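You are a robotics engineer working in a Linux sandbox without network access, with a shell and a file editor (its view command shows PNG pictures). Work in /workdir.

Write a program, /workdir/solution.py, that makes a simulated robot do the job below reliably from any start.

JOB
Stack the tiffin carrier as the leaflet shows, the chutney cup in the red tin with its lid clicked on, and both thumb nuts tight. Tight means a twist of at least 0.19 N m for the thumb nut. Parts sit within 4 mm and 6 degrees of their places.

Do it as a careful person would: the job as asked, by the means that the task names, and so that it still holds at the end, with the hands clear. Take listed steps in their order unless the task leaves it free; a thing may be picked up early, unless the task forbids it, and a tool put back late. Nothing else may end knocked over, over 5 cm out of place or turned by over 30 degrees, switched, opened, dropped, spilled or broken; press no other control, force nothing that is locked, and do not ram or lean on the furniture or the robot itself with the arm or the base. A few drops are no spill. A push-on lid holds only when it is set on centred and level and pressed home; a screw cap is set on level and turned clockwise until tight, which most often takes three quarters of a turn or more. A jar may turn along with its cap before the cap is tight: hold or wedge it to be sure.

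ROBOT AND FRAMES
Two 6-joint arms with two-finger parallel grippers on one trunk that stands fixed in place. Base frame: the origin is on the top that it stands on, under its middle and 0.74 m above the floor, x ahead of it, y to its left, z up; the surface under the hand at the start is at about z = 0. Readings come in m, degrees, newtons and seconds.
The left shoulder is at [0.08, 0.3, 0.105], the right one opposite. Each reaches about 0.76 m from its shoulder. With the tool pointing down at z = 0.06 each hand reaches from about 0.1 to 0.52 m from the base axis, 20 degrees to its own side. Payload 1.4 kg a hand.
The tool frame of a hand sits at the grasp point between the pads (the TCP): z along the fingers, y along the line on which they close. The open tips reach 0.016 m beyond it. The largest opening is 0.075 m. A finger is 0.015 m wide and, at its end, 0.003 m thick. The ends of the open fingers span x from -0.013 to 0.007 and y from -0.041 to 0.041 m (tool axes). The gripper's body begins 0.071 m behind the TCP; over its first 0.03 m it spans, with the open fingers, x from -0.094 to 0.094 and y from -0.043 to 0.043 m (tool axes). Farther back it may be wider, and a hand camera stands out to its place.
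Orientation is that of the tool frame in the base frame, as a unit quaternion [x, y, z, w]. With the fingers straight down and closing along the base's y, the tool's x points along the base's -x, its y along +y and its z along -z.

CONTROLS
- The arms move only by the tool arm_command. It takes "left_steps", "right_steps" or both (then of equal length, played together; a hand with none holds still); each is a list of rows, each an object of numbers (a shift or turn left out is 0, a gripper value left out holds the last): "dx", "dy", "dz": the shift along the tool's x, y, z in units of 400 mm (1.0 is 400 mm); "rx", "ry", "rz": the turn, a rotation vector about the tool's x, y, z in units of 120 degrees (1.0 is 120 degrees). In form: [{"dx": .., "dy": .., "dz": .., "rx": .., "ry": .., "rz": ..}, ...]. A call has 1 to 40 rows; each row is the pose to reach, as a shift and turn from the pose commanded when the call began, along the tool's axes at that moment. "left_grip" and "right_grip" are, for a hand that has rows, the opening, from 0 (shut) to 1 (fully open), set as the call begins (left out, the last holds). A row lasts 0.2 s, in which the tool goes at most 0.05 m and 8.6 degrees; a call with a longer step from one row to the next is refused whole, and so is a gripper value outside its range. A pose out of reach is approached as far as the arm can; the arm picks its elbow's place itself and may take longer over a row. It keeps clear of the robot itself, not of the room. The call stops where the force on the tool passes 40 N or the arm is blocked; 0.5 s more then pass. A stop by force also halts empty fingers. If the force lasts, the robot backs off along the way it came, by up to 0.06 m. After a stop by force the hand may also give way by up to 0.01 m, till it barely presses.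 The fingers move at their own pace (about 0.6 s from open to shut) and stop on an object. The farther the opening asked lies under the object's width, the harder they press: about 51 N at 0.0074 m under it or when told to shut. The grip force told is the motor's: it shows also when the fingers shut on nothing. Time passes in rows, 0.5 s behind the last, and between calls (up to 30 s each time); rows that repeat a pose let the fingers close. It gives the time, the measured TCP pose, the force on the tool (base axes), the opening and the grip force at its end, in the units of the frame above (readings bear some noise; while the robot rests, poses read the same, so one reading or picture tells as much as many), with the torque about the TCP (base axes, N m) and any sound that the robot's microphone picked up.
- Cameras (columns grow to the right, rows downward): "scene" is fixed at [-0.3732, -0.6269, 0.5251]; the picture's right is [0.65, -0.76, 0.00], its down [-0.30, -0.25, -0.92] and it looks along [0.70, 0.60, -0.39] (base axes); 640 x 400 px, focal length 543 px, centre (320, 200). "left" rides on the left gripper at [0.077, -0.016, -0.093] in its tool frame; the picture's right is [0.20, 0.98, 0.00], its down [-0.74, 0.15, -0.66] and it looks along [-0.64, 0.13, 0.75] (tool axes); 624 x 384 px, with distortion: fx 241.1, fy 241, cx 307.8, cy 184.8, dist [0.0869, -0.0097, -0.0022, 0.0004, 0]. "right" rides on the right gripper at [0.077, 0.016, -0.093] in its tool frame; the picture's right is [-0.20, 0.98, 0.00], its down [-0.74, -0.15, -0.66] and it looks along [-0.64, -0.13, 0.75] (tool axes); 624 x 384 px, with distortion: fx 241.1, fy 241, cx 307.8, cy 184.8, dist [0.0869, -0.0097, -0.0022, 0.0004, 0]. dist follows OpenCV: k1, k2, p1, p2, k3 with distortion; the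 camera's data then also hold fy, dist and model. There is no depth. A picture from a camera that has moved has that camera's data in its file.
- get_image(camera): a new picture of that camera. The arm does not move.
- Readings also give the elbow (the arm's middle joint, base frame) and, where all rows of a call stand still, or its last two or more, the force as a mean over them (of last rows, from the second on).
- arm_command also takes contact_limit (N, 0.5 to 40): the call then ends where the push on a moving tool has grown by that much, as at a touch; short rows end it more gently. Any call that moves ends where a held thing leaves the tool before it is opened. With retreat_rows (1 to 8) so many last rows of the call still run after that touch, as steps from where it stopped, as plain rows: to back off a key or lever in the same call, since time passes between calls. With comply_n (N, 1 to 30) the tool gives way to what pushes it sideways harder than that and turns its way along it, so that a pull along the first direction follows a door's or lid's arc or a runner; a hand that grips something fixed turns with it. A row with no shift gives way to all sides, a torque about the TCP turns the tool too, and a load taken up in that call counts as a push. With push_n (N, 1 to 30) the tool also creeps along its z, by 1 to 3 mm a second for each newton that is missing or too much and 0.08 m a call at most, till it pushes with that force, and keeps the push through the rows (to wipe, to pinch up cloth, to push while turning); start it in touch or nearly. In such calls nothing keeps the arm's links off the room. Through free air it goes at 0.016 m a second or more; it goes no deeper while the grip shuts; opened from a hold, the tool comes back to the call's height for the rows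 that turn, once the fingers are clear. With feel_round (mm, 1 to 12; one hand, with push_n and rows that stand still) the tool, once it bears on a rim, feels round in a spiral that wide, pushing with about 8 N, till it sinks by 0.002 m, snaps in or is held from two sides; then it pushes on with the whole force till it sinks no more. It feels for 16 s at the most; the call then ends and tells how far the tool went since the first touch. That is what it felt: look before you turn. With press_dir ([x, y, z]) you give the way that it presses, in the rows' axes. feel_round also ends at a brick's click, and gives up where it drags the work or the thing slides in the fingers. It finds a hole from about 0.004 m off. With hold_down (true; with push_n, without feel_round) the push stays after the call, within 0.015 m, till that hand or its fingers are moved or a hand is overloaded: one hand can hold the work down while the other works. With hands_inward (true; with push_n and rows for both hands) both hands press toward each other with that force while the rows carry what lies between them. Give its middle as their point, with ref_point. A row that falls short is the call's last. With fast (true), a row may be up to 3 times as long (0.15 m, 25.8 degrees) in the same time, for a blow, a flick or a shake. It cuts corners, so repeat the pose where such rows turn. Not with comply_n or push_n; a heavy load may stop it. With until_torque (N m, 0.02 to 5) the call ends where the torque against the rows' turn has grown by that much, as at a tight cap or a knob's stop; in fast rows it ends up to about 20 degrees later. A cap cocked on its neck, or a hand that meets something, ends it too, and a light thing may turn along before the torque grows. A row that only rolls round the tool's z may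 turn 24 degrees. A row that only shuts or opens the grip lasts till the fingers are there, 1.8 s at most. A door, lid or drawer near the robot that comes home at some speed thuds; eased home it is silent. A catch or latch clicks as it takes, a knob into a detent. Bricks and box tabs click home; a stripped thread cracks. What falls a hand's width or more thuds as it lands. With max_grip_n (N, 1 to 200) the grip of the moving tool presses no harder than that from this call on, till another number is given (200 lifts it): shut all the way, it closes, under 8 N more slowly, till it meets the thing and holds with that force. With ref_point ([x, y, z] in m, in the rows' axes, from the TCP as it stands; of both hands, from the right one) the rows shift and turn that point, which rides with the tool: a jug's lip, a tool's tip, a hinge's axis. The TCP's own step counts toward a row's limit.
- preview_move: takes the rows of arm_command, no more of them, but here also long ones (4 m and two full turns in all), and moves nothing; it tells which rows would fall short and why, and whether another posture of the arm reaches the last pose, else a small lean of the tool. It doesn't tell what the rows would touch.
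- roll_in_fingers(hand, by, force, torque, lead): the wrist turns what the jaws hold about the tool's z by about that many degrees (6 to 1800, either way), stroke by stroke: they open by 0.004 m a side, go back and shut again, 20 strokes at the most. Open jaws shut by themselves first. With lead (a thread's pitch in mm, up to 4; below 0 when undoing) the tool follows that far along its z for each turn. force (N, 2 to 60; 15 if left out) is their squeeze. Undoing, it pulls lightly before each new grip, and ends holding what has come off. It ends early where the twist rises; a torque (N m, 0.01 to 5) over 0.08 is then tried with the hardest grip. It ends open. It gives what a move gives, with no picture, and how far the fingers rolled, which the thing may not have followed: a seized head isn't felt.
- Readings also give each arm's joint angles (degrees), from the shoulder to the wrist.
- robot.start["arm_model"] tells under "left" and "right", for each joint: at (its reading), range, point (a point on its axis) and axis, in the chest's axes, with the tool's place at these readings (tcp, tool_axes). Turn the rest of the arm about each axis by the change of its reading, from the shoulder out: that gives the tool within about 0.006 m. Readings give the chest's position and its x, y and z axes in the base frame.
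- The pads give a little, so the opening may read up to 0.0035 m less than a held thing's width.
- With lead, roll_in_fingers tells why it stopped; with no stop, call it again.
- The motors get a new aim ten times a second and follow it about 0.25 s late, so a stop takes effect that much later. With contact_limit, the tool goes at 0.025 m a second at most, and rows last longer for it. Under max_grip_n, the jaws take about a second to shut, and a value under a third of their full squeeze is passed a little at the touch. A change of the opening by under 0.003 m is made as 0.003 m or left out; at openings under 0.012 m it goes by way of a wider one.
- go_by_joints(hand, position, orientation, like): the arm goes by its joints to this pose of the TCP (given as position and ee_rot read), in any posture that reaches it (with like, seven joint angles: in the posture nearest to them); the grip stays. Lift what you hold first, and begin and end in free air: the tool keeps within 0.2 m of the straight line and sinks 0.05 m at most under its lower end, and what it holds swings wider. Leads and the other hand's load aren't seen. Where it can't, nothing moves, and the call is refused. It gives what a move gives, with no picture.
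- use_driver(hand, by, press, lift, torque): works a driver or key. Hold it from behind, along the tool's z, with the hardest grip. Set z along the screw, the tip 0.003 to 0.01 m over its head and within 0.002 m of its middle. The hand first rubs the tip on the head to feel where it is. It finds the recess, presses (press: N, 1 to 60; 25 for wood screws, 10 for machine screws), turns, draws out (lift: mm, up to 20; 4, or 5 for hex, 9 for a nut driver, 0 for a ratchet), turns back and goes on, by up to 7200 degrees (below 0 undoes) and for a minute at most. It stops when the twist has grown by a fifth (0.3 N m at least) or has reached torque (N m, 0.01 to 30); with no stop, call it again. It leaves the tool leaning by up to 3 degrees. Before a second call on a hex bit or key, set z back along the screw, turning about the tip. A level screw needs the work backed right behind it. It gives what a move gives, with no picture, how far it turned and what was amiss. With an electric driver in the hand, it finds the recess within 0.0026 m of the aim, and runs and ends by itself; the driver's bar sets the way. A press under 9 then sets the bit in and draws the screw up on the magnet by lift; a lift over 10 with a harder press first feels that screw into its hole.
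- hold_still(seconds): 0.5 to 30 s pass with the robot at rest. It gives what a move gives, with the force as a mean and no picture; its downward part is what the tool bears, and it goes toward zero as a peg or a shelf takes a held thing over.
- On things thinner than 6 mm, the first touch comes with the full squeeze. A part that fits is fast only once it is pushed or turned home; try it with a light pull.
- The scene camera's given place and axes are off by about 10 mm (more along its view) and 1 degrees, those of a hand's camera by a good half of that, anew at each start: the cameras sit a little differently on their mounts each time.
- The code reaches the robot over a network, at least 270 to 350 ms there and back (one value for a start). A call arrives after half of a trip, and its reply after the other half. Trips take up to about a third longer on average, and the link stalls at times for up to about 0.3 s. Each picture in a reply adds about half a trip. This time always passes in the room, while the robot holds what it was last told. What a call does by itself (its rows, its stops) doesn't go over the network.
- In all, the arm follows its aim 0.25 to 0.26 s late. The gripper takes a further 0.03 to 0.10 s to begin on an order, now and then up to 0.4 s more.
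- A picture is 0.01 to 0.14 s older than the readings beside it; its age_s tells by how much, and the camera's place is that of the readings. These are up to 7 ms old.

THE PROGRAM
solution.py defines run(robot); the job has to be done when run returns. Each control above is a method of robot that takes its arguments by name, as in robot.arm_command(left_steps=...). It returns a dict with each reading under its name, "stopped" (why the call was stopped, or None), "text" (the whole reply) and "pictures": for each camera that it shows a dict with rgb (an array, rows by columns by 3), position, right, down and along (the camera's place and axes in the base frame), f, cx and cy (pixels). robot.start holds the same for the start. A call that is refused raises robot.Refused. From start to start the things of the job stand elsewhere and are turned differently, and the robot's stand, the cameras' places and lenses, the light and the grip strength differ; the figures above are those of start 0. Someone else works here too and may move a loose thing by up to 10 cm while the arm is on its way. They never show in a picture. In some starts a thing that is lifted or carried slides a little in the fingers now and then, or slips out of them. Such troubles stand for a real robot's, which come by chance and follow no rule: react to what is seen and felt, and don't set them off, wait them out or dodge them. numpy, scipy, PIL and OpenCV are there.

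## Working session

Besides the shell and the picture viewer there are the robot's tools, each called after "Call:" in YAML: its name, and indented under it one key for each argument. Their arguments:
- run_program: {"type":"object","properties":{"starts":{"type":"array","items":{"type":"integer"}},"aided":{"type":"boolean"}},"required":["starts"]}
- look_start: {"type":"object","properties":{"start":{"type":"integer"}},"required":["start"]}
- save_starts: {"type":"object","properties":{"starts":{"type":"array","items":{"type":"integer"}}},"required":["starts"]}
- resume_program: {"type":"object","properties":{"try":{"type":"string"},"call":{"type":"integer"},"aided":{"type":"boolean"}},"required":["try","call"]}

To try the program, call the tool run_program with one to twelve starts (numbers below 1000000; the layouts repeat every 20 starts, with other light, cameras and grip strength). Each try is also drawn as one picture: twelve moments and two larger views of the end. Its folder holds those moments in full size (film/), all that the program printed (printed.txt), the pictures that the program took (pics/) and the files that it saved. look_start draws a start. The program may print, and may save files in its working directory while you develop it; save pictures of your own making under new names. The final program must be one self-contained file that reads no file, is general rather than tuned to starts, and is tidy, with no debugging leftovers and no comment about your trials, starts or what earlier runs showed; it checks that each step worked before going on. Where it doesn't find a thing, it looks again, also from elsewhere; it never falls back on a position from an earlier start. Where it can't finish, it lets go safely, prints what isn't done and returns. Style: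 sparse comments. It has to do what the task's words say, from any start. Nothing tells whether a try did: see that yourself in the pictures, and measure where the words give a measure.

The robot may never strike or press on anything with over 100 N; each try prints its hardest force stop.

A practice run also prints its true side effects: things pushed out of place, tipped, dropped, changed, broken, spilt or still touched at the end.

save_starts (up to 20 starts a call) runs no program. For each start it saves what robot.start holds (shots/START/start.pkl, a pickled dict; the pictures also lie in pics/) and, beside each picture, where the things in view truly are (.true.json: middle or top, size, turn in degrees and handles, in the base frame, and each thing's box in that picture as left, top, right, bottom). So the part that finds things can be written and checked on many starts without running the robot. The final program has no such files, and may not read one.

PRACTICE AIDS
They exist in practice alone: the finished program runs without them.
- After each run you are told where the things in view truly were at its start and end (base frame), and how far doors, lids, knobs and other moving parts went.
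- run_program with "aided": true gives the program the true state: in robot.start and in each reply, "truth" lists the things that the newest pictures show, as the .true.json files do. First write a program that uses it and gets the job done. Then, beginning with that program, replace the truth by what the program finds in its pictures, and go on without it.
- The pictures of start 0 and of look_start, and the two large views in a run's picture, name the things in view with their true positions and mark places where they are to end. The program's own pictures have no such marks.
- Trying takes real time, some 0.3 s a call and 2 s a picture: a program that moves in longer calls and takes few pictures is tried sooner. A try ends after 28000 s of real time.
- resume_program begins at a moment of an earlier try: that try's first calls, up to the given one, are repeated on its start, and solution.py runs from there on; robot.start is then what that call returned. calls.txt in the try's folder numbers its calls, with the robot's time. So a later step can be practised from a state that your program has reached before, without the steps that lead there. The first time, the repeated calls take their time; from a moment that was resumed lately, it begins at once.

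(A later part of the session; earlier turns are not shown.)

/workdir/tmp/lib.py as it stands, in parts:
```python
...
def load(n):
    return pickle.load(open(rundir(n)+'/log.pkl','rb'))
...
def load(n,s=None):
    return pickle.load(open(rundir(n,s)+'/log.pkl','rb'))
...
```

```bash
cd /workdir && cat src/kin.py src/shapes.py src/picture.py
```

```text
import time

import cv2
import numpy as np
from scipy import ndimage, optimize, spatial
from scipy.spatial.transform import Rotation

SIDES = ("left", "right")
SIGN = {"left": 1.0, "right": -1.0}
UP = np.array([0.0, 0.0, 1.0])
rad, deg, norm = np.radians, np.degrees, np.linalg.norm


# ---------------------------------------------------------------- poses

def pose(rot=None, at=None):
    T = np.eye(4)
    if rot is not None:
        T[:3, :3] = rot
    if at is not None:
        T[:3, 3] = at
    return T


def shift(x, y, z):
    return pose(at=(x, y, z))


def turn(axis, angle):
    i, j = ((1, 2), (2, 0), (0, 1))["xyz".index(axis)]
    c, s = np.cos(rad(angle)), np.sin(rad(angle))
    T = np.eye(4)
    T[i, i], T[i, j], T[j, i], T[j, j] = c, -s, s, c
    return T


def inv(T):
    return pose(T[:3, :3].T, -T[:3, :3].T @ T[:3, 3])


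def apply(T, points):
    return np.asarray(points) @ T[:3, :3].T + T[:3, 3]


def twist(v):
    return pose(cv2.Rodrigues(np.array(v[3:6], float))[0], v[:3])


def untwist(T):
    return np.r_[T[:3, 3], Rotation.from_matrix(T[:3, :3]).as_rotvec()]


def blend(A, B, t):
    return A @ twist(untwist(inv(A) @ B) * t)


def gap(A, B):
    v = untwist(inv(A) @ B)
    return norm(v[:3]), deg(norm(v[3:]))


def wrap(angle, period=360.0):
    return (angle + period / 2) % period - period / 2


def yaw_of(T):
    return deg(np.arctan2(T[1, 0], T[0, 0]))


def tilt_of(T):
    return deg(np.arccos(np.clip(T[2, 2], -1, 1)))


def standing(x, y, z, yaw=0.0):
    return shift(x, y, z) @ turn("z", yaw)


def unit(v):
    return np.asarray(v, float) / norm(v)


def tool_pose(at, heading, lean, roll=0.0):
    """Fingers down, leaning outward along the heading, then rolled about themselves."""
    return shift(*at) @ turn("z", heading) @ turn("y", 180 - lean) @ turn("z", roll)


# ---------------------------------------------------------------- arm kinematics

UPPER_ARM, FOREARM, WRIST = 0.264, (-0.06, 0.0, 0.245), 0.074
WRIST_TO_TCP = np.array([0.044, 0.0, 0.166])
JOINT_LOW = np.array([-148.0, -88.0, 2.0, -88.0, -88.0, -118.0])
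JOINT_HIGH = np.array([148.0, 118.0, 175.0, 88.0, 88.0, 118.0])


def arm_root(side):
    return np.array([0.06, 0.3 * SIGN[side], 0.105])


def joints_of(side, reading):
    j, s = reading[side + "_joint angles"], SIGN[side]
    return np.array([-s * j[0], j[1], j[3], j[4], s * (90 - j[5]), -s * j[6]])


def links(side, q):
    shoulder = shift(*arm_root(side)) @ turn("z", q[0]) @ shift(0.02, 0, 0) @ turn("y", q[1])
    elbow = shoulder @ shift(0, 0, UPPER_ARM) @ turn("y", q[2])
    pitch = elbow @ shift(*FOREARM) @ turn("y", q[3])
    wrist = pitch @ shift(0, 0, WRIST) @ turn("x", q[4])
    return shoulder, elbow, pitch, wrist, wrist @ turn("z", q[5]) @ shift(*WRIST_TO_TCP)


def forward(side, q):
    return links(side, q)[-1]


def inverse(side, T):
    """Joint angles of one tool pose or of a stack of them; NaN where out of reach."""
    R = T[..., :3, :3]
    w = T[..., :3, 3] - R @ WRIST_TO_TCP - arm_root(side)
    q0 = np.arctan2(w[..., 1], w[..., 0])
    c, s = np.cos(q0)[..., None], np.sin(q0)[..., None]
    out, across, up = c * R[..., 0, :] + s * R[..., 1, :], c * R[..., 1, :] - s * R[..., 0, :], R[..., 2, :]
    q4 = -np.arcsin(np.clip(across[..., 2], -1, 1))
    q5 = np.arctan2(across[..., 0], across[..., 1])
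    pitch = np.arctan2(out[..., 2], up[..., 2]) % (2 * np.pi)
    x = np.hypot(w[..., 0], w[..., 1]) - 0.02 - WRIST * np.sin(pitch)
    z = w[..., 2] - WRIST * np.cos(pitch)
    fore = norm(FOREARM)
    cosine = (x * x + z * z - UPPER_ARM ** 2 - fore ** 2) / (2 * UPPER_ARM * fore)
    bend = np.arccos(np.where(np.abs(cosine) <= 1, cosine, np.nan))
    q1 = np.arctan2(x, z) - np.arctan2(fore * np.sin(bend), UPPER_ARM + fore * np.cos(bend))
    q2 = bend - np.arctan2(FOREARM[0], FOREARM[2])
    return deg(np.stack([q0, q1, q2, pitch - q1 - q2, q4, q5], -1))


def joint_margin(q):
    room = np.minimum(q - JOINT_LOW, JOINT_HIGH - q)
    room[..., 2] = np.minimum(room[..., 2], q[..., 2] - 25)
    return np.nan_to_num(room.min(-1), nan=-90.0)


def read_pose(side, reading):
    return pose(Rotation.from_quat(reading[side + "_ee_rot"]).as_matrix(), reading[side + "_position"])


# ---------------------------------------------------------------- shapes

class Shape:
    """Solids in a thing's own frame, and points on the edges that they can show."""

    def __init__(self):
        self.tubes, self.hulls, self.flanks = [], [], []
        self.points, self.tangents, self.weights = np.zeros((0, 3)), np.zeros((0, 3)), np.zeros(0)

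    def add(self, points, tangents, weight):
        self.points = np.r_[self.points, points]
        self.tangents = np.r_[self.tangents, tangents]
        self.weights = np.r_[self.weights, np.full(len(points), weight)]

    def ring(self, radius, z, at=np.eye(4), weight=1.0):
        n = int(np.clip(radius * 2400, 16, 96))
        a = (np.arange(n) + 0.5) * 2 * np.pi / n
        c, s = np.cos(a), np.sin(a)
        self.add(apply(at, np.c_[radius * c, radius * s, np.full(n, z)]),
                 np.c_[-s, c, 0 * a] @ at[:3, :3].T * (2 * np.pi * radius / n), weight)

    def line(self, a, b, weight=1.0, step=0.003):
        a, b = np.array(a, float), np.array(b, float)
        n = max(2, int(norm(b - a) / step))
        self.add(a + np.outer((np.arange(n) + 0.5) / n, b - a), np.tile((b - a) / n, (n, 1)), weight)

    def tube(self, outer, inner, low, high, at=np.eye(4), flank=1.0, samples=None):
        self.tubes.append((inv(at), outer, inner, low, high))
        if flank:
            n = samples or max(2, int((high - low) / 0.004))
            self.flanks.append((at, outer, low + (np.arange(n) + 0.5) * (high - low) / n, (high - low) / n, flank))

    def hull(self, corners):
        self.hulls.append(spatial.ConvexHull(corners).equations)

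    def block(self, low, high):
        self.hull([(x, y, z) for x in (low[0], high[0]) for y in (low[1], high[1]) for z in (low[2], high[2])])

    def outline(self, eye):
        """Edge points, their tangents and weights as seen from eye, hidden ones included."""
        points, tangents, weights = [self.points], [self.tangents], [self.weights]
        for at, radius, heights, step, weight in self.flanks:
            e = apply(inv(at), eye)
            distance = np.hypot(e[0], e[1])
            if distance < 1.05 * radius:
                continue
            for a in np.arctan2(e[1], e[0]) + np.arccos(radius / distance) * np.array([-1, 1]):
                foot = apply(at, (radius * np.cos(a), radius * np.sin(a), 0))
                points.append(foot + np.outer(heights, at[:3, 2]))
                tangents.append(np.tile(at[:3, 2] * step, (len(heights), 1)))
                weights.append(np.full(len(heights), weight))
        return np.concatenate(points), np.concatenate(tangents), np.concatenate(weights)

    def hides(self, points, eye, grow=-0.0003):
        """Which of the points the solids hide from eye."""
        hidden = np.zeros(len(points), bool)
        with np.errstate(divide="ignore", invalid="ignore"):
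            for back, outer, inner, low, high in self.tubes:
                p = apply(back, points)
                d = apply(back, eye) - p
                ta, tb = (low - grow - p[:, 2]) / d[:, 2], (high + grow - p[:, 2]) / d[:, 2]
                t0, t1 = np.maximum(np.minimum(ta, tb), 0), np.minimum(np.maximum(ta, tb), 1)
                a, b, c = (d[:, :2] ** 2).sum(1), (p[:, :2] * d[:, :2]).sum(1), (p[:, :2] ** 2).sum(1)
                near, first, last = (a * t * t + 2 * b * t + c for t in (np.clip(-b / a, t0, t1), t0, t1))
                hidden |= ((t0 < t1) & (near < (outer + grow) ** 2)
                           & (np.maximum(first, last) > (inner - grow) ** 2 * (inner > 0)))
            for planes in self.hulls:
                over = points @ planes[:, :3].T + planes[:, 3] - grow
                rate = (eye - points) @ planes[:, :3].T
                t = -over / rate
                hidden |= (np.where(rate < 0, t, 0).max(1).clip(0) < np.where(rate >= 0, t, 1).min(1).clip(None, 1))
        return hidden


# ---------------------------------------------------------------- pictures

def nominal_mount(side):
    s = SIGN[side]
    along = unit([-0.643, 0.133 * s, 0.754])
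    right = unit(np.cross(along, [-0.738, 0.153 * s, -0.657]) * -1)
    return pose(np.c_[right, np.cross(along, right), along], (0.0773, -0.016 * s, -0.0932))


class Picture:
    def __init__(self, side, data):
        self.side, self.rgb = side, np.asarray(data["rgb"])
        self.height, self.width = self.rgb.shape[:2]
        self.focal = np.array([data["f"], data.get("fy", data["f"])])
        self.centre = np.array([data["cx"], data["cy"]])
        self.dist = np.array(data.get("dist", np.zeros(5)), float)
        self.colour = cv2.GaussianBlur(self.rgb.astype(np.float32), (0, 0), 0.7)
        tone = 60 * np.log1p(self.colour / 40)
        self.slope = [cv2.Scharr(tone, cv2.CV_32F, dx, 1 - dx, scale=1 / 32) for dx in (1, 0)]
        self.grain = max(0.35, float(np.median(np.sqrt((self.slope[0] ** 2).sum(2)))))

    def project(self, points):
        z = np.maximum(points[..., 2], 1e-3)
        x, y = np.clip(points[..., 0] / z, -2.2, 2.2), np.clip(points[..., 1] / z, -2.2, 2.2)
        k1, k2, p1, p2, k3 = self.dist
        r = x * x + y * y
        radial = 1 + r * (k1 + r * (k2 + r * k3))
        u = x * radial + 2 * p1 * x * y + p2 * (r + 2 * x * x)
        v = y * radial + p1 * (r + 2 * y * y) + 2 * p2 * x * y
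        return np.stack([u, v], -1) * self.focal + self.centre

    def rays(self, pixels):
        K = np.array([[self.focal[0], 0, self.centre[0]], [0, self.focal[1], self.centre[1]], [0, 0, 1]])
        flat = cv2.undistortPoints(np.array(pixels, float).reshape(-1, 1, 2), K, self.dist)[:, 0]
        return np.c_[flat, np.ones(len(flat))]

    def shows(self, points, border=3):
        uv = self.project(points)
        return ((points[..., 2] > 0.015) & (uv > border).all(-1)
                & (uv[..., 0] < self.width - 1 - border) & (uv[..., 1] < self.height - 1 - border))

    @staticmethod
    def sample(image, pixels):
        pixels = pixels.astype(np.float32)
        return cv2.remap(image, pixels[..., 0], pixels[..., 1], cv2.INTER_LINEAR, borderMode=cv2.BORDER_CONSTANT)

    def edge_strength(self, pixels, normals):
        """How strong an edge across the given normals lies at the pixels (points by samples)."""
        gx, gy = (self.sample(g, pixels) for g in self.slope)
        nx, ny = (normals[:, None, i:i + 1].astype(np.float32) for i in (0, 1))
        across, along = gx * nx + gy * ny, gy * nx - gx * ny
        return np.sqrt(np.maximum((across * across - 1.5 * along * along).sum(2), 0))

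    def belief(self, strength):
        return strength ** 2 / (strength ** 2 + (4 * self.grain) ** 2)

    def edge_offsets(self, pixels, normals, spread):
        """For each point, the way along its normal to the likeliest edge, and the trust in that edge."""
        reach = int(np.ceil(2.5 * spread)) + 2
        steps = np.arange(-reach, reach + 0.1, 0.5 if spread < 2 else 1.0)
        s = self.edge_strength(pixels[:, None] + steps[:, None] * normals[:, None], normals)
        s = ndimage.gaussian_filter1d(s, 0.8 if spread < 2 else 0.4, axis=1)
        a, b, c = s[:, :-2], s[:, 1:-1], s[:, 2:]
        peak = (b > a) & (b >= c)
        at = steps[1:-1] + np.where(peak, 0.5 * (a - c) / np.minimum(a - 2 * b + c, -1e-6), 0) * (steps[1] - steps[0])
        vote = peak * self.belief(b) * (b / (s.max(1, keepdims=True) + 1e-6)) ** 0.5 * np.exp(-0.5 * (at / spread) ** 2)
        best = vote.argmax(1)
        rows = np.arange(len(best))
        return at[rows, best], vote[rows, best]
```

```bash
cd /workdir && cat src/dev.py src/x_base.py src/x2.py tmp/lib.py
```

```text
import pickle, traceback
np.set_printoptions(precision=4,suppress=True,linewidth=200)
class Logger:
    def __init__(s,robot):
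        s._r=robot;s.start=robot.start;s.Refused=robot.Refused;s.log=[('start',{},robot.start,None)];s.note=None
    def __getattr__(s,n):
        f=getattr(s._r,n)
        def call(**k):
            r=f(**k)
            r2=dict(r)
            if r.get('pictures'):
                r2['pictures']={c:dict(p,rgb=cv2.imencode('.png',p['rgb'])[1]) for c,p in r['pictures'].items()}
            s.log.append((n,k,r2,s.note));s.note=None
            return r
        return call
    def save(s):
        pickle.dump(s.log,open('log.pkl','wb'))
def run(robot):
    lg=Logger(robot)
    try: main(lg)
    except Exception: traceback.print_exc(file=__import__('sys').stdout)
    finally: lg.save()
def mount(side):
    s=SIGN[side]
    z=unit([-.643,.133*s,.754]);x=unit([.2026*s,.9793,0]);x=unit(x-z*(x@z))
    return pose(np.c_[x,np.cross(z,x),z],[.0773,-.016*s,-.0932])
class Arm:
    def __init__(s,robot,h):
        s.robot=robot;s.h=h;s.take(robot.start);s.cmd=s.now.copy()
    def take(s,r):
        s.r=r;s.now=read_pose(s.h,r);s.q=joints_of(s.h,r)
    def rows(s,Ts):
        return [dict(zip(('dx','dy','dz','rx','ry','rz'),map(float,untwist(inv(s.cmd)@T)/np.r_[[.4]*3,[rad(120)]*3]))) for T in Ts]
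    def play(s,Ts,grip=None,**k):
        if grip is not None:k[s.h+'_grip']=grip
        s.robot.note=(s.h,s.cmd,Ts[-1])
        s.take(s.robot.arm_command(**{s.h+'_steps':s.rows(Ts)},**k));s.cmd=Ts[-1]
        if s.r['stopped'] or 'out of reach' in s.r['text']: print('STOP',s.r['text'])
    def go(s,T,grip=None,step=.04,**k):
        a,b=inverse(s.h,s.cmd),inverse(s.h,T)
        n=1
        while 1:
            Ts=[s.cmd]+[forward(s.h,a+(b-a)*(i+1)/n) for i in range(n)]
            g=np.array([gap(A,B) for A,B in zip(Ts,Ts[1:])]).max(0)
            if g[0]<step and g[1]<8:break
            n+=1
        Ts=Ts[1:]+[Ts[-1]]
        while Ts:
            m=max(i+1 for i,X in enumerate(Ts[:40]) if all(gap(s.cmd,Y)[1]<110 and gap(s.cmd,Y)[0]<.39 for Y in Ts[:i+1]))
            s.play(Ts[:m],grip,**k);Ts=Ts[m:]
    def pic(s):
        return s.robot.get_image(camera=s.h)
GP=np.array([[x,y,z] for x,y,z in [(0,.045,.016),(0,-.045,.016),(0,0,.016),(.012,.07,-.07),(.012,-.07,-.07),(-.094,.07,-.07),(-.094,-.07,-.07),(-.04,.06,-.03),(-.04,-.06,-.03),(0,.06,-.03),(0,-.06,-.03),(-.094,0,-.07),(0,0,-.07),(-.044,0,-.07),(.08,0,-.09),(.04,0,-.1),(-.044,0,-.13),(-.044,0,-.17),(-.1,0,-.17)]])
def clear(T,things):
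    P=apply(T,GP);m=P[:,2].min()-.0
    for t in things:
        n=t['name'];c=np.array(t['centre'])
        if n=='tiffin frame':
            for sg in(-1,1):
                r=c[:2]+sg*.066*np.array([np.cos(rad(t['yaw'])),np.sin(rad(t['yaw']))])
                m=min(m,np.hypot(norm(P[:,:2]-r,axis=1),np.maximum(P[:,2]-.213,0)).min()-.02)
        elif n=='tiffin leaflet':
            m=min(m,np.maximum((c[0]-.1+P[:,2]*.36)-P[:,0],np.maximum(np.abs(P[:,1]-c[1])-.21,P[:,2]-.27)).min()-.01)
        elif 'tray' not in n and 'size' in t:
            m=min(m,np.hypot(np.maximum(norm(P[:,:2]-c[:2],axis=1)-t['size'][0]/2,0),np.maximum(P[:,2]-t['foot_top_z'][1],0)).min())
    return m
def view(side,tg,dist,elev,things,az=None,rng=np.random.default_rng(0),px=(312,100)):
    best=None;M=mount(side);root=arm_root(side);h0=deg(np.arctan2(tg[1]-root[1],tg[0]-root[0]))
    for i in range(3000):
        T=tool_pose((0,0,0),h0+rng.uniform(-90,90),rng.uniform(-25,70),rng.uniform(-180,180))
        u=rng.uniform(200,420);v=rng.uniform(50,120)
        d=(T@M)[:3,:3]@unit([(u-308)/241,(v-185)/241,1])
        T[:3,3]=np.array(tg)-d*dist-(T@M)[:3,3]
        c=abs(deg(np.arcsin(-d[2]))-elev)+abs(u-312)*.03
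        if az is not None:c+=abs(wrap(deg(np.arctan2(d[1],d[0]))-az))*.4
        if best and c>best[0]:continue
        if joint_margin(inverse(side,T))<4 or clear(T,things)<.025:continue
        best=(c,T)
def safe_go(A,T,things,grip=None):
    def ok(a,b): return all(clear(forward(A.h,a+(b-a)*t),things)>.012 for t in np.linspace(.05,.95,20))
    a,b=inverse(A.h,A.cmd),inverse(A.h,T)
    if not ok(a,b):
        up=lambda q:np.r_[q[0],min(q[1],10),60,70,q[4]*.5,q[5]]
        A.go(forward(A.h,up(a)));A.go(forward(A.h,up(b)))
    A.go(T,grip)
def both(robot,arms,goals,grip):
    a=[inverse(A.h,A.cmd) for A in arms];n=1
    while 1:
        Ts=[[forward(A.h,x+(g-x)*i/n) for i in range(n+1)] for A,x,g in zip(arms,a,goals)]
        g=np.array([gap(A,B) for T in Ts for A,B in zip(T,T[1:])]).max(0)
        if g[0]<.045 and g[1]<8.2:break
        n+=1
    Ts=[T[1:]+T[-1:] for T in Ts]
    while Ts[0]:
        k={};m=12
        for A,T in zip(arms,Ts):k[A.h+'_steps']=A.rows(T[:m]);k[A.h+'_grip']=grip;A.cmd=T[:m][-1]
        robot.note={A.h:A.cmd for A in arms}
        r=robot.arm_command(**k)
        if r['stopped'] or 'out of reach' in r['text']:print(r['text'])
        for A in arms:A.take(r)
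        Ts=[T[m:] for T in Ts]
def main(robot):
    arms=[Arm(robot,h) for h in SIDES]
    m=np.array([-1,1,1,1,-1,-1])
    P=np.array([[0,-15,85,82,0,0],[-25,-15,85,82,0,0],[30,-20,87,82,30,-100],[0,-15,85,82,35,-100],[-15,-10,85,82,-35,100],[-42,-5,85,80,-35,100]],float)
    both(robot,arms,[np.array([0,-5,95,82,0,0.]),np.array([0,-5,95,82,0,0.])],1)
    for i,j,g in ((0,1,1),(1,0,0),(2,3,1),(3,2,.4),(4,5,1),(5,4,1)):
        both(robot,arms,[P[i],P[j]*m],g)
        for A in arms:A.pic()
import pickle,cv2,numpy as np,glob,sys
np.set_printoptions(precision=4,suppress=True,linewidth=200)
def rundir(n):
    return glob.glob(f'/workdir/runs/{int(n):03d}_*')[0]
def load(n):
    return pickle.load(open(rundir(n)+'/log.pkl','rb'))
def pics(n):
    out=[];last=None
    for i,(name,k,r,note) in enumerate(load(n)):
        if 'left_position' in r:last=r
        for c,p in (r.get('pictures') or {}).items():
            p=dict(p)
            if p['rgb'].ndim<3:p['rgb']=cv2.imdecode(p['rgb'],1)
            p.update(cam=c,call=i,reading=last,truth=r.get('truth'),note=note);out.append(p)
    return out
def sheet(ims,cols,path='/workdir/tmp/a.png',scale=1):
    h=max(i.shape[0] for i in ims);w=max(i.shape[1] for i in ims)
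    S=np.zeros((h*((len(ims)+cols-1)//cols),w*cols,3),np.uint8)
    for k,i in enumerate(ims):S[k//cols*h:k//cols*h+i.shape[0],k%cols*w:k%cols*w+i.shape[1]]=i
    if scale!=1:S=cv2.resize(S,None,fx=scale,fy=scale,interpolation=cv2.INTER_CUBIC if scale>1 else cv2.INTER_AREA)
    cv2.imwrite(path,S[:,:,::-1])
def use(*names):
    for n in names: exec(compile(open(f'/workdir/src/{n}.py').read(),f'/workdir/src/{n}.py','exec'),globals())
def rundir(n,s=None):
    return sorted(glob.glob(f'/workdir/runs/{int(n):03d}_start'+('*' if s is None else str(s))))[0]
def starts(n):
    return sorted(int(d.split('start')[-1]) for d in glob.glob(f'/workdir/runs/{int(n):03d}_start*'))
def load(n,s=None):
    return pickle.load(open(rundir(n,s)+'/log.pkl','rb'))
def pics(n,s=None):
    out=[];last=None
    for i,(name,k,r,note) in enumerate(load(n,s)):
        if 'left_position' in r:last=r
        for c,p in (r.get('pictures') or {}).items():
            p=dict(p)
            if p['rgb'].ndim<3:p['rgb']=cv2.imdecode(p['rgb'],1)
            p.update(cam=c,call=i,reading=last,truth=r.get('truth'),note=note);out.append(p)
    return out
def stated(p):
    return pose(Rotation.from_matrix(np.c_[p['right'],p['down'],p['along']]).as_matrix(),p['position'])
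def dots(im,uv,col,s=1,r=0):
    for u in np.asarray(uv).reshape(-1,2):
        c=((u+.5)*s-.5)
        if np.abs(c).max()<1e4: cv2.circle(im,tuple((c*16).astype(int).tolist()),int(r*16)+6,col,-1,cv2.LINE_AA,4)
def big(rgb,s=2,gamma=.7):
    return cv2.resize((255*(rgb/255.)**gamma).astype(np.uint8),None,fx=s,fy=s,interpolation=cv2.INTER_CUBIC)
```

```bash
cd /workdir && cat tmp/parts0.py tmp/fing1.py tmp/cal0.py tmp/cal1.py tmp/kin2.py tmp/show0.py
```

```text
D0=dict(rod=.066,t_out=.055,t_in=.0525,t_wall=.054,t_foot=.005,t_floor=.003,t_floor_r=.052,eye_o=.0085,eye_i=.005,eye_lo=.029,eye_hi=.035,
  seat_o=.027,seat_i=.0235,seat_h=.009,
  l_r=.055,l_lo=.004,l_hi=.007,k_r=.009,k_hi=.021,s_o=.0085,s_i=.0045,s_lo=.004,s_hi=.025,
  f_o=.058,f_i=.055,f_hi=.010,f_floor=.004,f_tab=.077,f_tabw=.011,f_tabh=.004,r_r=.003,r_top=.213,r_thr=.189,
  h_l=.078,h_w=.011,h_t=.003,h_hole=.004,h_gr=.006,h_gz=.035,h_gl=.018,h_post=.026,h_pr=.003,
  c_r=.022,c_i=.021,c_h=.024,c_b=.022,p_r=.0255,p_h=.010,p_t=.025,n_r=.013,n_h=.014,n_i=.0033,n_t=.012)
def make(name,d):
    g=type('D',(),d);S=Shape();E=[shift(s*g.rod,0,0) for s in(-1,1)]
    if 'tin' in name.split():
        S.tube(g.t_wall,g.t_in,g.t_foot,.048,samples=10);S.tube(g.t_out,g.t_in,.046,.048,flank=0);S.tube(g.t_in,0,0,g.t_floor,flank=0)
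        S.ring(g.t_in,.048);S.ring(g.t_out,.048);S.ring(g.t_wall,g.t_foot,weight=.3);S.ring(g.t_floor_r,g.t_floor,weight=.3)
        for e in E:
            S.tube(g.eye_o,g.eye_i,g.eye_lo,g.eye_hi,e,samples=2);S.ring(g.eye_o,g.eye_hi,e);S.ring(g.eye_i,g.eye_hi,e);S.ring(g.eye_o,g.eye_lo,e,.5);S.ring(g.eye_i,g.eye_lo,e,.5)
        if 'red' in name:
            S.tube(g.seat_o,g.seat_i,0,g.seat_h,flank=0);S.ring(g.seat_o,g.seat_h);S.ring(g.seat_i,g.seat_h)
    elif name=='tiffin lid':
        S.tube(g.l_r,0,g.l_lo,g.l_hi,flank=0);S.ring(g.l_r,g.l_hi);S.ring(g.l_r,g.l_lo,weight=.3);S.tube(g.k_r,0,g.l_hi,g.k_hi,samples=4);S.ring(g.k_r,g.k_hi);S.ring(g.k_r,g.l_hi)
        for e in E:
            S.tube(g.s_o,g.s_i,g.s_lo,g.s_hi,e,.5,5);S.ring(g.s_o,g.s_hi,e);S.ring(g.s_i,g.s_hi,e);S.ring(g.s_o,g.s_lo,e,.3)
    elif name=='tiffin frame':
        S.tube(g.f_o,g.f_i,0,g.f_hi,samples=2);S.ring(g.f_o,g.f_hi);S.ring(g.f_i,g.f_hi);S.ring(g.f_o,0,weight=.5);S.ring(g.f_i,g.f_floor,weight=.3)
        for s,e in zip((-1,1),E):
            S.tube(g.r_r,0,g.f_tabh,g.r_top,e,samples=50);S.ring(g.r_r*.8,g.r_top,e);S.ring(g.r_r,g.r_thr,e)
            c=[(s*.059,-g.f_tabw,g.f_tabh),(s*g.f_tab,-g.f_tabw,g.f_tabh),(s*g.f_tab,g.f_tabw,g.f_tabh),(s*.059,g.f_tabw,g.f_tabh)]
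            for a,b in zip(c,c[1:]):S.line(a,b,step=.0033)
    elif name=='tiffin handle':
        S.block((-g.h_l,-g.h_w,0),(g.h_l,g.h_w,g.h_t));c=[(a*g.h_l,b*g.h_w,g.h_t) for a,b in((1,1),(1,-1),(-1,-1),(-1,1),(1,1))]
        for a,b in zip(c,c[1:]):S.line(a,b,step=.0031)
        at=shift(0,0,g.h_gz)@turn('y',90);S.tube(g.h_gr,0,-g.h_gl,g.h_gl,at,samples=10)
        for s,e in zip((-1,1),E):
            S.ring(g.h_hole,g.h_t,e);S.ring(g.h_gr,s*g.h_gl,at);S.tube(g.h_pr,0,g.h_t,g.h_gz-.005,shift(s*g.h_post,0,0),samples=6)
    elif name=='chutney cup':
        S.tube(g.c_r,g.c_i,0,g.c_h,samples=6);S.ring(g.c_r,g.c_h);S.ring(g.c_b,0,weight=.5)
    elif name=='chutney cup lid':
        S.tube(g.p_r,0,0,g.p_h,samples=3);S.ring(g.p_t,g.p_h);S.ring(g.p_r,0)
    elif name=='thumb nut':
        S.tube(g.n_r,0,0,g.n_h,samples=4);S.ring(g.n_t,g.n_h);S.ring(g.n_r,0);S.ring(g.n_i,g.n_h)
    else: return None
    return S
def gripper(side,op):
    S=Shape()
    for s in(-1,1):
        f=lambda L:[(x,s*(y+op/2),z) for x,y,z in L]
        mid=[(.0065,0,-.015),(.0065,.0062,-.015),(-.029,0,-.015),(-.029,.0062,-.015)]
        S.hull(f([(.0065,0,.015),(.0065,.0015,.015),(-.007,0,.011),(-.007,.0015,.011)]+mid))
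        S.hull(f(mid+[(.0065,.003,-.066),(.0065,.0235,-.052),(.0065,.0235,-.066),(-.075,.003,-.066),(-.075,.0235,-.066)]))
    S.block((-.094,-.05,-.1),(.0065,.05,-.064))
    return S
def seen(pic,S,C,blockers=()):
    eye=inv(C)[:3,3];P,T,W=S.outline(eye);c=apply(C,P);k=pic.shows(c)
    if k.any():k[k]=~S.hides(P[k],eye)
    for B,Cb in blockers:
        if k.any():k[k]=~B.hides(apply(inv(Cb),c[k]),inv(Cb)[:3,3],.0012)
    c=c[k];uv=pic.project(c);d=pic.project(c+T[k]@C[:3,:3].T)-uv;ln=norm(d,axis=1)+1e-9
    return k,c,uv,np.c_[-d[:,1],d[:,0]]/ln[:,None],W[k]*np.minimum(ln/4,1)
def truth_pose(t):
    z=t['foot_top_z'][0];return standing(t['centre'][0],t['centre'][1],z,t['yaw'])
def all_truth(P):
    th={}
    for p in P:
        T=p['truth'];T=T['things'] if isinstance(T,dict) else T
        for t in T or []:
            if t['name'] in ('tiffin frame','tiffin lid','tiffin handle','chutney cup','chutney cup lid','thumb nut') or 'tiffin tin' in t['name']:
                if not any(n==t['name'] and norm(np.array(c)-t['centre'])<.02 for n,c in th):th[(t['name'],tuple(t['centre']))]=t
    return list(th.values())
exec(open('tmp/lib.py').read());use('kin','shapes','picture')
V=dict(At=(.002,.0012,.016),Ak=(.002,.006,-.009),Ac=(.004,.023,-.052),Ab=(.003,.023,-.059),Ai=(.003,.004,-.059),Al=(-.05,.023,-.059),Ap=(-.001,0,.0155),Aq=(-.008,0,.011),Ar=(-.045,.001,-.043),
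       Bt=(.002,.0012,.016),Bk=(.002,.0065,-.009),Bc=(.004,.021,-.046),Bb=(.003,.022,-.066),Bp=(-.001,0,.0155),Bq=(-.008,0,.011),Br=(-.045,.001,-.043),Bs=(.002,-.03,-.061),Bu=(.002,-.012,-.061))
names=list(V);X0=np.array([V[n] for n in names]);X=X0.copy()
E=[('At','Ak',10,0),('Ak','Ac',20,0),('Ac','Ab',6,0),('Ab','Ai',10,0),('Ab','Al',8,0),('Ap','Aq',3,1),('Aq','Ar',20,1),('At','Ap',1,1),('Bt','Bp',1,1),
   ('Bt','Bk',10,0),('Bk','Bc',20,0),('Bc','Bb',10,0),('Bp','Bq',3,1),('Bq','Br',20,1),('Bs','Bu',8,1)]
Wm=[];Tm=[];SG=[];OP=[]
for a,b,n,op in E:
    for t in (np.arange(n)+.5)/n:
        w=np.zeros(len(names));w[names.index(a)]=1-t;w[names.index(b)]=t;Wm.append(w)
        w=np.zeros(len(names));w[names.index(a)]=-1;w[names.index(b)]=1;Tm.append(w/n);SG.append(1 if a[0]=='A' else -1);OP.append(op)
Wm,Tm,SG,OP=map(np.array,(Wm,Tm,SG,OP))
def pts(X,side,op):
    m=np.c_[np.ones(len(SG)),SG*-SIGN[side],np.ones(len(SG))]
    return (Wm@X+[0,op/2,0])*m,(Tm@X)*m,m
G=[]
for s in starts(5):
    P=pics(5,s)
    for h in SIDES:
        G.append(dict(s=s,h=h,M=nominal_mount(h),P=[(Picture(h,p),p['reading'][h+'_opening']) for p in P if p['cam']==h]))
def geom(pic,M,p,t):
    c=apply(inv(M),p);uv=pic.project(c);d=pic.project(c+t@M[:3,:3]*.1)-uv;d/=norm(d,axis=1)[:,None]
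    return c,uv,np.c_[-d[:,1],d[:,0]]
for g in G:
    c0=np.zeros(3)
    for st,n,sig in ((.003,6,5),(.0012,3,2)):
        grid=np.stack(np.meshgrid(*[np.arange(-n,n+1)*st]*3),-1).reshape(-1,3)+c0
        sc=0
        for pic,op in g['P'][:4]:
            p,t,_=pts(X,g['h'],op);k=(OP==0)|(op>.06);c,uv,nn=geom(pic,g['M'],p[k],t[k])
            old=pic.slope;pic.slope=[cv2.GaussianBlur(x,(0,0),sig)*sig for x in old]
            sc=sc+np.minimum(pic.edge_strength(pic.project(c[:,None]-grid[None]),nn),25).sum(0);pic.slope=old
        c0=grid[sc.argmax()]
    g['M']=g['M']@shift(*c0)
for it,sp in enumerate([4,3,3,2,2,1.5,1.5,1.2,1,1,1,1]):
    N=X.size+6*len(G);H=np.zeros((N,N));b=np.zeros(N);rs=[]
    for gi,g in enumerate(G):
        for pic,op in g['P']:
            p,t,m=pts(X,g['h'],op);c,uv,nn=geom(pic,g['M'],p,t);k=pic.shows(c)&((OP==0)|(op>.06))
            c,uv,nn=c[k],uv[k],nn[k];r,w=pic.edge_offsets(uv,nn,sp)
            Jc=np.stack([((pic.project(c+e*1e-5)-uv)*nn).sum(1)/1e-5 for e in np.eye(3)],1)
            Jm=-np.c_[Jc,np.cross(c,Jc)];Jx=(Wm[k][:,:,None]*((Jc@g['M'][:3,:3].T)*m[k])[:,None,:]).reshape(len(c),-1)
            J=np.c_[Jx,Jm];ix=np.r_[np.arange(X.size),X.size+6*gi+np.arange(6)];w=w/4
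            H[np.ix_(ix,ix)]+=J.T@(J*w[:,None]);b[ix]+=J.T@(w*r);rs+=[np.c_[r,w]]
        ix=X.size+6*gi+np.arange(6);pw=1/np.r_[[.005]*3,[rad(.6)]*3]**2
        H[ix,ix]+=pw;b[ix]-=pw*untwist(inv(nominal_mount(g['h']))@g['M'])
    pw=np.full(X.shape,1/(.0005 if it<1 else .005)**2);pw[[names.index('At'),names.index('Bt')],2]=1e9
    ix=np.arange(X.size);H[ix,ix]+=pw.ravel();b[ix]-=(pw*(X-X0)).ravel()
    for a,c in (('At','Bt'),('Ak','Bk'),('Aq','Bq'),('Ap','Bp')):
        for d in range(3):
            j=np.zeros(N);j[names.index(a)*3+d]=1;j[names.index(c)*3+d]=-1;H+=np.outer(j,j)*1e8;b-=j*1e8*(X[names.index(a),d]-X[names.index(c),d])
    d=np.linalg.solve(H,b);X=X+d[:X.size].reshape(-1,3)
    for gi,g in enumerate(G):g['M']=g['M']@twist(d[X.size+6*gi:][:6])
    rs=np.concatenate(rs);print(sp,np.sqrt((rs[:,0]**2*rs[:,1]).sum()/rs[:,1].sum()),rs[:,1].mean()*4)
for n,x in zip(names,X):print(n,(x*1000).round(1))
D=np.array([untwist(inv(nominal_mount(g['h']))@g['M'])*np.r_[[1000]*3,[57.3]*3] for g in G]);print(D.mean(0),D.std(0));print(D.round(1)[:10])
pickle.dump((dict(zip(names,X)),{(g['s'],g['h']):g['M'] for g in G}),open('tmp/fing.pkl','wb'))
ims=[]
for g,i in ((G[2],3),(G[3],2),(G[7],1),(G[8],4)):
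    pic,op=g['P'][i];im=big(pic.rgb,2,.5);dots(im,pic.project(apply(inv(g['M']),pts(X,g['h'],op)[0])),(255,0,0),2);ims.append(im[240:,120:1130])
sheet(ims,2,scale=.9)
exec(open('tmp/lib.py').read());use('kin','shapes','picture');exec(open('tmp/parts0.py').read())
V,MM=pickle.load(open('tmp/fing.pkl','rb'))
for h,d in (('left',[-.002,.003,-.006]),('right',[0,0,0])):MM[2,h]=None
exec(open('tmp/fing1.py').read().split('\nG=[]')[0].split("'picture')")[1]);X=np.array(list(pickle.load(open('tmp/fing.pkl','rb'))[0].values()))
def geom(pic,M,p,t):
    c=apply(inv(M),p);uv=pic.project(c);d=pic.project(c+t@M[:3,:3]*.1)-uv;d/=norm(d,axis=1)[:,None]
    return c,uv,np.c_[-d[:,1],d[:,0]]
def jac(pic,c,uv,nn):
    Jc=np.stack([((pic.project(c+e*1e-5)-uv)*nn).sum(1)/1e-5 for e in np.eye(3)],1);return Jc,-np.c_[Jc,np.cross(c,Jc)]
def fit_mount(h,P):
    M=nominal_mount(h);c0=np.zeros(3)
    for st,n,sig in ((.003,6,5),(.0012,3,2)):
        grid=np.stack(np.meshgrid(*[np.arange(-n,n+1)*st]*3),-1).reshape(-1,3)+c0;sc=0
        for pic,op in P[:4]:
            p,t,_=pts(X,h,op);k=(OP==0)|(op>.06);c,uv,nn=geom(pic,M,p[k],t[k])
            old=pic.slope;pic.slope=[cv2.GaussianBlur(x,(0,0),sig)*sig for x in old]
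            sc=sc+np.minimum(pic.edge_strength(pic.project(c[:,None]-grid[None]),nn),25).sum(0);pic.slope=old
        c0=grid[sc.argmax()]
    M=M@shift(*c0)
    for sp in (3,2,1.5,1,1):
        pw=1/np.r_[[.005]*3,[rad(.4)]*3]**2;H=np.diag(pw);b=-pw*untwist(inv(nominal_mount(h))@M)
        for pic,op in P:
            p,t,_=pts(X,h,op);c,uv,nn=geom(pic,M,p,t);k=pic.shows(c)&((OP==0)|(op>.06));c,uv,nn=c[k],uv[k],nn[k]
            r,w=pic.edge_offsets(uv,nn,sp);J=jac(pic,c,uv,nn)[1];H+=J.T@(J*w[:,None])/4;b+=J.T@(w*r)/4
        M=M@twist(np.linalg.solve(H,b))
    return M
def collect(runs,D=D0):
  out=[]
  for n,s in runs:
    P=pics(n,s);th=all_truth(P);P=[p for p in P if p['cam']!='scene']
    if n==4:P=P[:21]
    for p in P:p['pic']=Picture(p['cam'],p)
    M={h:fit_mount(h,[(p['pic'],p['reading'][h+'_opening']) for p in P if p['cam']==h]) for h in SIDES}
    obs=[(t['name'],make(t['name'],D),truth_pose(t)) for t in th]
    for p in P:
        h=p['cam'];pic=p['pic'];T0=read_pose(h,p['reading'])@M[h];Gs=(gripper(h,p['reading'][h+'_opening']),inv(M[h]))
        def look(T):
            return [seen(pic,S,inv(T)@O,[Gs]+[(S2,inv(T)@O2) for n2,S2,O2 in obs if O2 is not O and 'tin' in n2.split() and norm(O2[:3,3]-O[:3,3])<.2]) for n,S,O in obs]
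        L=look(T0);c,uv,nn,w=[np.concatenate([l[i] for l in L]) for i in (1,2,3,4)]
        if len(c)<60:continue
        c,nn,w=c[::2],nn[::2],w[::2]
        grid=np.array([(a,b,r) for a in np.arange(-7,7.1,.6) for b in np.arange(-7,7.1,.6) for r in (-4,-2,0,2,4)])
        Rs=Rotation.from_rotvec(rad(grid)).as_matrix();old=pic.slope;pic.slope=[cv2.GaussianBlur(x,(0,0),1.5)*1.5 for x in old]
        sc=(pic.belief(pic.edge_strength(pic.project(np.einsum('ni,kij->nkj',c,Rs)),nn)*.5)*w[:,None]).sum(0);pic.slope=old
        T=T0@pose(Rs[sc.argmax()])
        for sp in (5,4,3,3,2,2,1.5,1.2,1,1):
            if sp in(5,3,1.5):L=look(T);Pw=apply(T,np.concatenate([l[1] for l in L]));nn,w0=[np.concatenate([l[i] for l in L]) for i in (3,4)]
            c=apply(inv(T),Pw);uv=pic.project(c);r,w=pic.edge_offsets(uv,nn,sp);J=jac(pic,c,uv,nn)[1];ww=w*w0/4
            pw=1/np.r_[[.015]*3,[rad(4)]*3]**2;H=np.diag(pw)+J.T@(J*ww[:,None]);T=T@twist(np.linalg.solve(H,J.T@(ww*r)-pw*untwist(inv(T0)@T)))
        out.append(dict(run=n,s=s,h=h,call=p['call'],T=T,T0=T0,M=M[h],q=joints_of(h,p['reading']),H=H,score=(w*w0).sum()/w0.sum(),n=w0.sum(),obs=[(n,O) for n,S,O in obs],reading=p['reading'],data={k:p[k] for k in('rgb','f','fy','cx','cy','dist')},note=p['note']))
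  return out
if __name__=='__main__':
    out=collect([(4,2)]+[(5,s) for s in starts(5)])
    pickle.dump(out,open('tmp/cal0.pkl','wb'))
    for o in out[:36]:print(o['s'],o['h'],o['call'],round(o['score'],2),int(o['n']),(untwist(inv(o['T0']@inv(o['M']))@o['T']@inv(o['M']))*np.r_[[1000]*3,[57.3]*3]).round(1))
__name__='x';exec(open('tmp/cal0.py').read())
import os
src=sys.argv[1];out=pickle.load(open(src,'rb'))
D=dict(D0)
if os.path.exists('tmp/dims.pkl'):D.update(pickle.load(open('tmp/dims.pkl','rb')))
else:D.update(eye_lo=.0335,eye_hi=.0395,t_floor=.007,seat_h=.012,k_hi=.023,f_hi=.008,f_tabh=.003)
for a in sys.argv[3:]:k,v=a.split('=');D[k]=float(v)
Dp=dict(D);keys=list(D);use_=[o for o in out if o['score']>.45 and not(o['s']==0 and o['h']=='right')]
objs={}
for o in use_:
    for j,(n,O) in enumerate(o['obs']):objs.setdefault((o['run'],o['s'],j),[O.copy(),O.copy(),len(objs)])
NK=len(keys);N=NK+3*len(objs)
for it,sp in enumerate(eval(sys.argv[2])):
    names={n for o in use_ for n,O in o['obs']};SH={n:make(n,D) for n in names};PS={n:[] for n in names};e0=np.array([.1,.2,.3])
    for n in names:
        for i,k in enumerate(keys):
            S=make(n,dict(D,**{k:D[k]+1e-7}))
            if S.outline(e0)[0].shape==SH[n].outline(e0)[0].shape and np.abs(S.outline(e0)[0]-SH[n].outline(e0)[0]).max()>1e-9:PS[n].append((i,S))
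    H=np.zeros((N,N));b=np.zeros(N);back=[];tot=np.zeros(3)
    for o in use_:
        pic=Picture(o['h'],o['data']);T=o['T'];Gs=(gripper(o['h'],o['reading'][o['h']+'_opening']),inv(o['M']));rows=[]
        obs=[(n,objs[o['run'],o['s'],j]) for j,(n,O) in enumerate(o['obs'])]
        for n,ob in obs:
            O=ob[0];C=inv(T)@O
            if not -.1<C[2,3] or norm(C[:3,3])>.42:continue
            k,c,uv,nn,w0=seen(pic,SH[n],C,[Gs]+[(SH[n2],inv(T)@o2[0]) for n2,o2 in obs if o2 is not ob and 'tin' in n2.split() and norm(o2[0][:3,3]-O[:3,3])<.2])
            if k.sum()<10:continue
            r,w=pic.edge_offsets(uv,nn,sp);Jc,Jt=jac(pic,c,uv,nn);Jo=Jc@C[:3,:3];eye=inv(C)[:3,3];P=SH[n].outline(eye)[0][k]
            J=np.zeros((len(c),N+6));J[:,N:]=Jt;J[:,NK+3*ob[2]:][:,:3]=np.c_[Jo[:,:2],np.cross(P,Jo)[:,2]]
            for i,S in PS[n]:J[:,i]=((S.outline(eye)[0][k]-P)/1e-7*Jo).sum(1)
            rows.append((J,r,w*w0/4*min(1,(.2/norm(C[:3,3]))**2)));tot+=[(w*w0*r*r).sum(),(w*w0).sum(),w0.sum()]
        if not rows:continue
        J,r,w=[np.concatenate(x) for x in zip(*rows)];ix=np.nonzero(np.abs(J[:,:N]).sum(0))[0];A,B=J[:,ix],J[:,N:]
        pw=1/np.r_[[.015]*3,[rad(4)]*3]**2;Hc=np.diag(pw)+B.T@(B*w[:,None]);bc=B.T@(w*r)-pw*untwist(inv(o['T0'])@T);Hac=A.T@(B*w[:,None]);Hi=np.linalg.inv(Hc)
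        H[np.ix_(ix,ix)]+=A.T@(A*w[:,None])-Hac@Hi@Hac.T;b[ix]+=A.T@(w*r)-Hac@Hi@bc;back.append((o,ix,Hi,bc,Hac));o['H']=Hc
    for i,k in enumerate(keys):pw=1/.002**2;H[i,i]+=pw;b[i]-=pw*(D[k]-Dp[k])
    for O,O0,j in objs.values():
        ix=NK+3*j+np.arange(3);pw=1/np.array([.0003,.0003,rad(.3)])**2;H[ix,ix]+=pw;b[ix]-=pw*untwist(inv(O0)@O)[[0,1,5]]
    d=np.linalg.solve(H,b)
    for i,k in enumerate(keys):D[k]+=d[i]
    for ob in objs.values():x=d[NK+3*ob[2]:][:3];ob[0]=ob[0]@twist([x[0],x[1],0,0,0,x[2]])
    for o,ix,Hi,bc,Hac in back:o['T']=o['T']@twist(Hi@(bc-Hac.T@d[ix]))
    print(sp,np.sqrt(tot[0]/tot[1]),tot[1]/tot[2])
for o in use_:o['obs']=[(n,objs[o['run'],o['s'],j][0]) for j,(n,O) in enumerate(o['obs'])]
sd=np.sqrt(np.diag(np.linalg.inv(H)));print(' '.join(f'{k}={D[k]*1000:.1f}({sd[i]*1000:.1f})' for i,k in enumerate(keys)))
pickle.dump(D,open('tmp/dims.pkl','wb'));pickle.dump(out,open('tmp/cal1.pkl','wb'))
exec(open('tmp/lib.py').read());use('kin')
out=pickle.load(open(sys.argv[1],'rb'))
G={}
for o in out:
    if o['score']>.5 and o['n']>200:G.setdefault((o['run'],o['s'],o['h']),[]).append(o)
for k in [(4,2,'right'),(4,2,'left'),(5,1,'right')]:
    print(k)
    for o in G[k]:
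        T=o['T']@inv(o['M']);F=forward(o['h'],o['q']);print('  ',o['q'].round(0),((T-F)[:3,3]*1000).round(1),Rotation.from_matrix(T[:3,:3]@F[:3,:3].T).as_rotvec(degrees=True).round(1))
def grav(h,q):
    L=links(h,q);pts=[(apply(L[0],(0,0,.13)),1.5,1),(apply(L[1],(-.03,0,.12)),1.0,2),(apply(L[2],(0,0,.05)),.45,3),(apply(L[3],(0,0,.06)),.9,4)]
    ax=[(L[0],1,1),(L[1],1,2),(L[2],1,3),(L[3],0,4)];t=np.zeros(6)
    for T,a,j in ax:t[j]=sum(np.cross(p-T[:3,3],[0,0,-9.8*m])@T[:3,a] for p,m,l in pts if l>=j)
    return t
def fit(model,sig,name):
    tot=[];ps=[]
    for k,os in G.items():
        if len(os)<6:continue
        Ls=[np.linalg.cholesky(np.linalg.inv(np.linalg.inv(o['H'])+np.diag(np.r_[[.001]*3,[rad(.2)]*3]**2))).T for o in os]
        def E(x):return [untwist(inv(o['T'])@model(o,x[6:])@o['M']@twist(x[:6])) for o in os]
        s=np.r_[[.001]*3,[rad(.25)]*3,sig]
        r=optimize.least_squares(lambda z:np.r_[np.concatenate([L@e for L,e in zip(Ls,E(z*s))]),z],np.zeros(len(s)),loss='soft_l1',f_scale=2)
        tot+=[(r.fun[:-len(s)].reshape(-1,6)**2).mean(1)];ps.append((k,(r.x*s)[6:]))
    print(name,np.median(np.concatenate(tot)),np.mean(np.minimum(np.concatenate(tot),10)));return ps
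fit(lambda o,x:forward(o['h'],o['q']+x),[3]*6,'offsets')
ps=fit(lambda o,x:shift(*x[6:]/1000)@forward(o['h'],o['q']+x[:6]),[3]*6+[20]*3,'offsets+shift')
for k,p in ps[:8]:print(k,p.round(1))
def m3(o,x):
    T=forward(o['h'],o['q']+x[:6]);T[:3,:3]=Rotation.from_rotvec(rad(x[6:9])).as_matrix()@T[:3,:3];return T
ps=fit(m3,[1]*6+[3]*3,'offsets+baserot')
for k,p in ps[:8]:print(k,p.round(1))
ps=fit(lambda o,x:forward(o['h'],o['q']+x[:6]+grav(o['h'],o['q'])*np.r_[0,x[6:],0]),[3]*6+[.3,.3,1,1],'offsets+grav')
for k,p in ps[:8]:print(k,p.round(1))
ps=fit(lambda o,x:shift(*x[10:]/1000)@forward(o['h'],o['q']+x[:6]+grav(o['h'],o['q'])*np.r_[0,x[6:10],0]),[3]*6+[.3,.3,1,1]+[20]*3,'offsets+grav+shift')
for k,p in ps[:8]:print(k,p.round(1))
__name__='x';exec(open('tmp/cal0.py').read())
out=pickle.load(open(sys.argv[1],'rb'));D=pickle.load(open('tmp/dims.pkl','rb')) if len(sys.argv)>3 else D0
ims=[]
for i in eval(sys.argv[2]):
    o=out[i];pic=Picture(o['h'],o['data']);im=big(pic.rgb[:230],2.5)
    for n,O in o['obs']:dots(im,seen(pic,make(n,D),inv(o['T'])@O,[(gripper(o['h'],.075),inv(o['M']))])[2],(255,0,255),2.5)
    ims.append(im)
sheet(ims,1)
```

```bash
cd /workdir && ls runs runs/004_start2 runs/004_start2/* | head -100; ls start0/pics; python -c "
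import pickle;print(pickle.load(open('tmp/dims.pkl','rb')))"
```

```text
runs/004_start2/calls.txt
runs/004_start2/film.png
runs/004_start2/log.pkl
runs/004_start2/printed.txt
runs/004_start2/solution.py

runs:
002_start1
003_start0
004_start2
005_start0
005_start1
005_start12
005_start15
005_start16
005_start17
005_start19
005_start3
005_start4
005_start5
005_start7
005_start9

runs/004_start2:
calls.txt
film
film.png
log.pkl
pics
printed.txt
solution.py

runs/004_start2/film:
00_0s.png
01_14s.png
02_21s.png
03_34s.png
04_46s.png
05_61s.png
06_67s.png
07_80s.png
08_92s.png
09_107s.png
10_114s.png
11_128s.png

runs/004_start2/pics:
000_left.json
000_left.png
000_right.json
000_right.png
000_scene.json
000_scene.png
003_right.json
003_right.png
006_right.json
006_right.png
008_right.json
008_right.png
011_right.json
011_right.png
013_right.json
013_right.png
017_right.json
017_right.png
020_right.json
020_right.png
026_right.json
026_right.png
031_right.json
031_right.png
037_right.json
037_right.png
039_right.json
039_right.png
045_left.json
045_left.png
049_left.json
049_left.png
054_left.json
054_left.png
057_left.json
057_left.png
059_left.json
059_left.png
063_left.json
063_left.png
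067_left.json
067_left.png
069_left.json
069_left.png
076_right.json
076_right.png
077_left.json
077_left.png
079_right.json
079_right.png
080_left.json
080_left.png
084_right.json
000_left.json
000_left.png
000_right.json
000_right.png
000_scene.json
000_scene.png
{'rod': np.float64(0.0661354536504317), 't_out': np.float64(0.05510914623710064), 't_in': np.float64(0.05265822818149721), 't_wall': np.float64(0.054286034624136906), 't_foot': np.float64(0.00486238182792679), 't_floor': np.float64(0.007), 't_floor_r': np.float64(0.052), 'eye_o': np.float64(0.008377287176703037), 'eye_i': np.float64(0.0044811758447743455), 'eye_lo': np.float64(0.03536172530644301), 'eye_hi': np.float64(0.0406422187319097), 'seat_o': np.float64(0.02725962539118327), 'seat_i': np.float64(0.023114322580931344), 'seat_h': np.float64(0.014602280848268395), 'l_r': np.float64(0.05529247871404376), 'l_lo': np.float64(0.008484981597722936), 'l_hi': np.float64(0.008570092844276242), 'k_r': np.float64(0.010494424987746767), 'k_hi': np.float64(0.023356090148943045), 's_o': np.float64(0.00835756848209169), 's_i': np.float64(0.004158332875815814), 's_lo': np.float64(0.005801840666669755), 's_hi': np.float64(0.0251136320142757), 'f_o': np.float64(0.05696107032843857), 'f_i': np.float64(0.05676903448469473), 'f_hi': np.float64(0.008286902373182378), 'f_floor': np.float64(0.002059218040541402), 'f_tab': np.float64(0.07802971446417772), 'f_tabw': np.float64(0.011387000110499455), 'f_tabh': np.float64(0.00403991718796572), 'r_r': np.float64(0.002856247158859042), 'r_top': np.float64(0.21320935449776227), 'r_thr': np.float64(0.18928909505328506), 'h_l': np.float64(0.07806789862026173), 'h_w': np.float64(0.010784787135477068), 'h_t': np.float64(0.004185155569295345), 'h_hole': np.float64(0.0040528867418561845), 'h_gr':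 np.float64(0.0067192048648430395), 'h_gz': np.float64(0.034020149697872995), 'h_gl': np.float64(0.018765784874715644), 'h_post': np.float64(0.026508275693720867), 'h_pr': np.float64(0.00200760392482608), 'c_r': np.float64(0.021847613011427194), 'c_i': np.float64(0.021), 'c_h': np.float64(0.023799700279890427), 'c_b': np.float64(0.02133561581170562), 'p_r': np.float64(0.025081565150020912), 'p_h': np.float64(0.00974122188899525), 'p_t': np.float64(0.02533546727590783), 'n_r': np.float64(0.012617869396094326), 'n_h': np.float64(0.014495677096755947), 'n_i': np.float64(0.0029961446900601384), 'n_t': np.float64(0.012630985205301563)}
```

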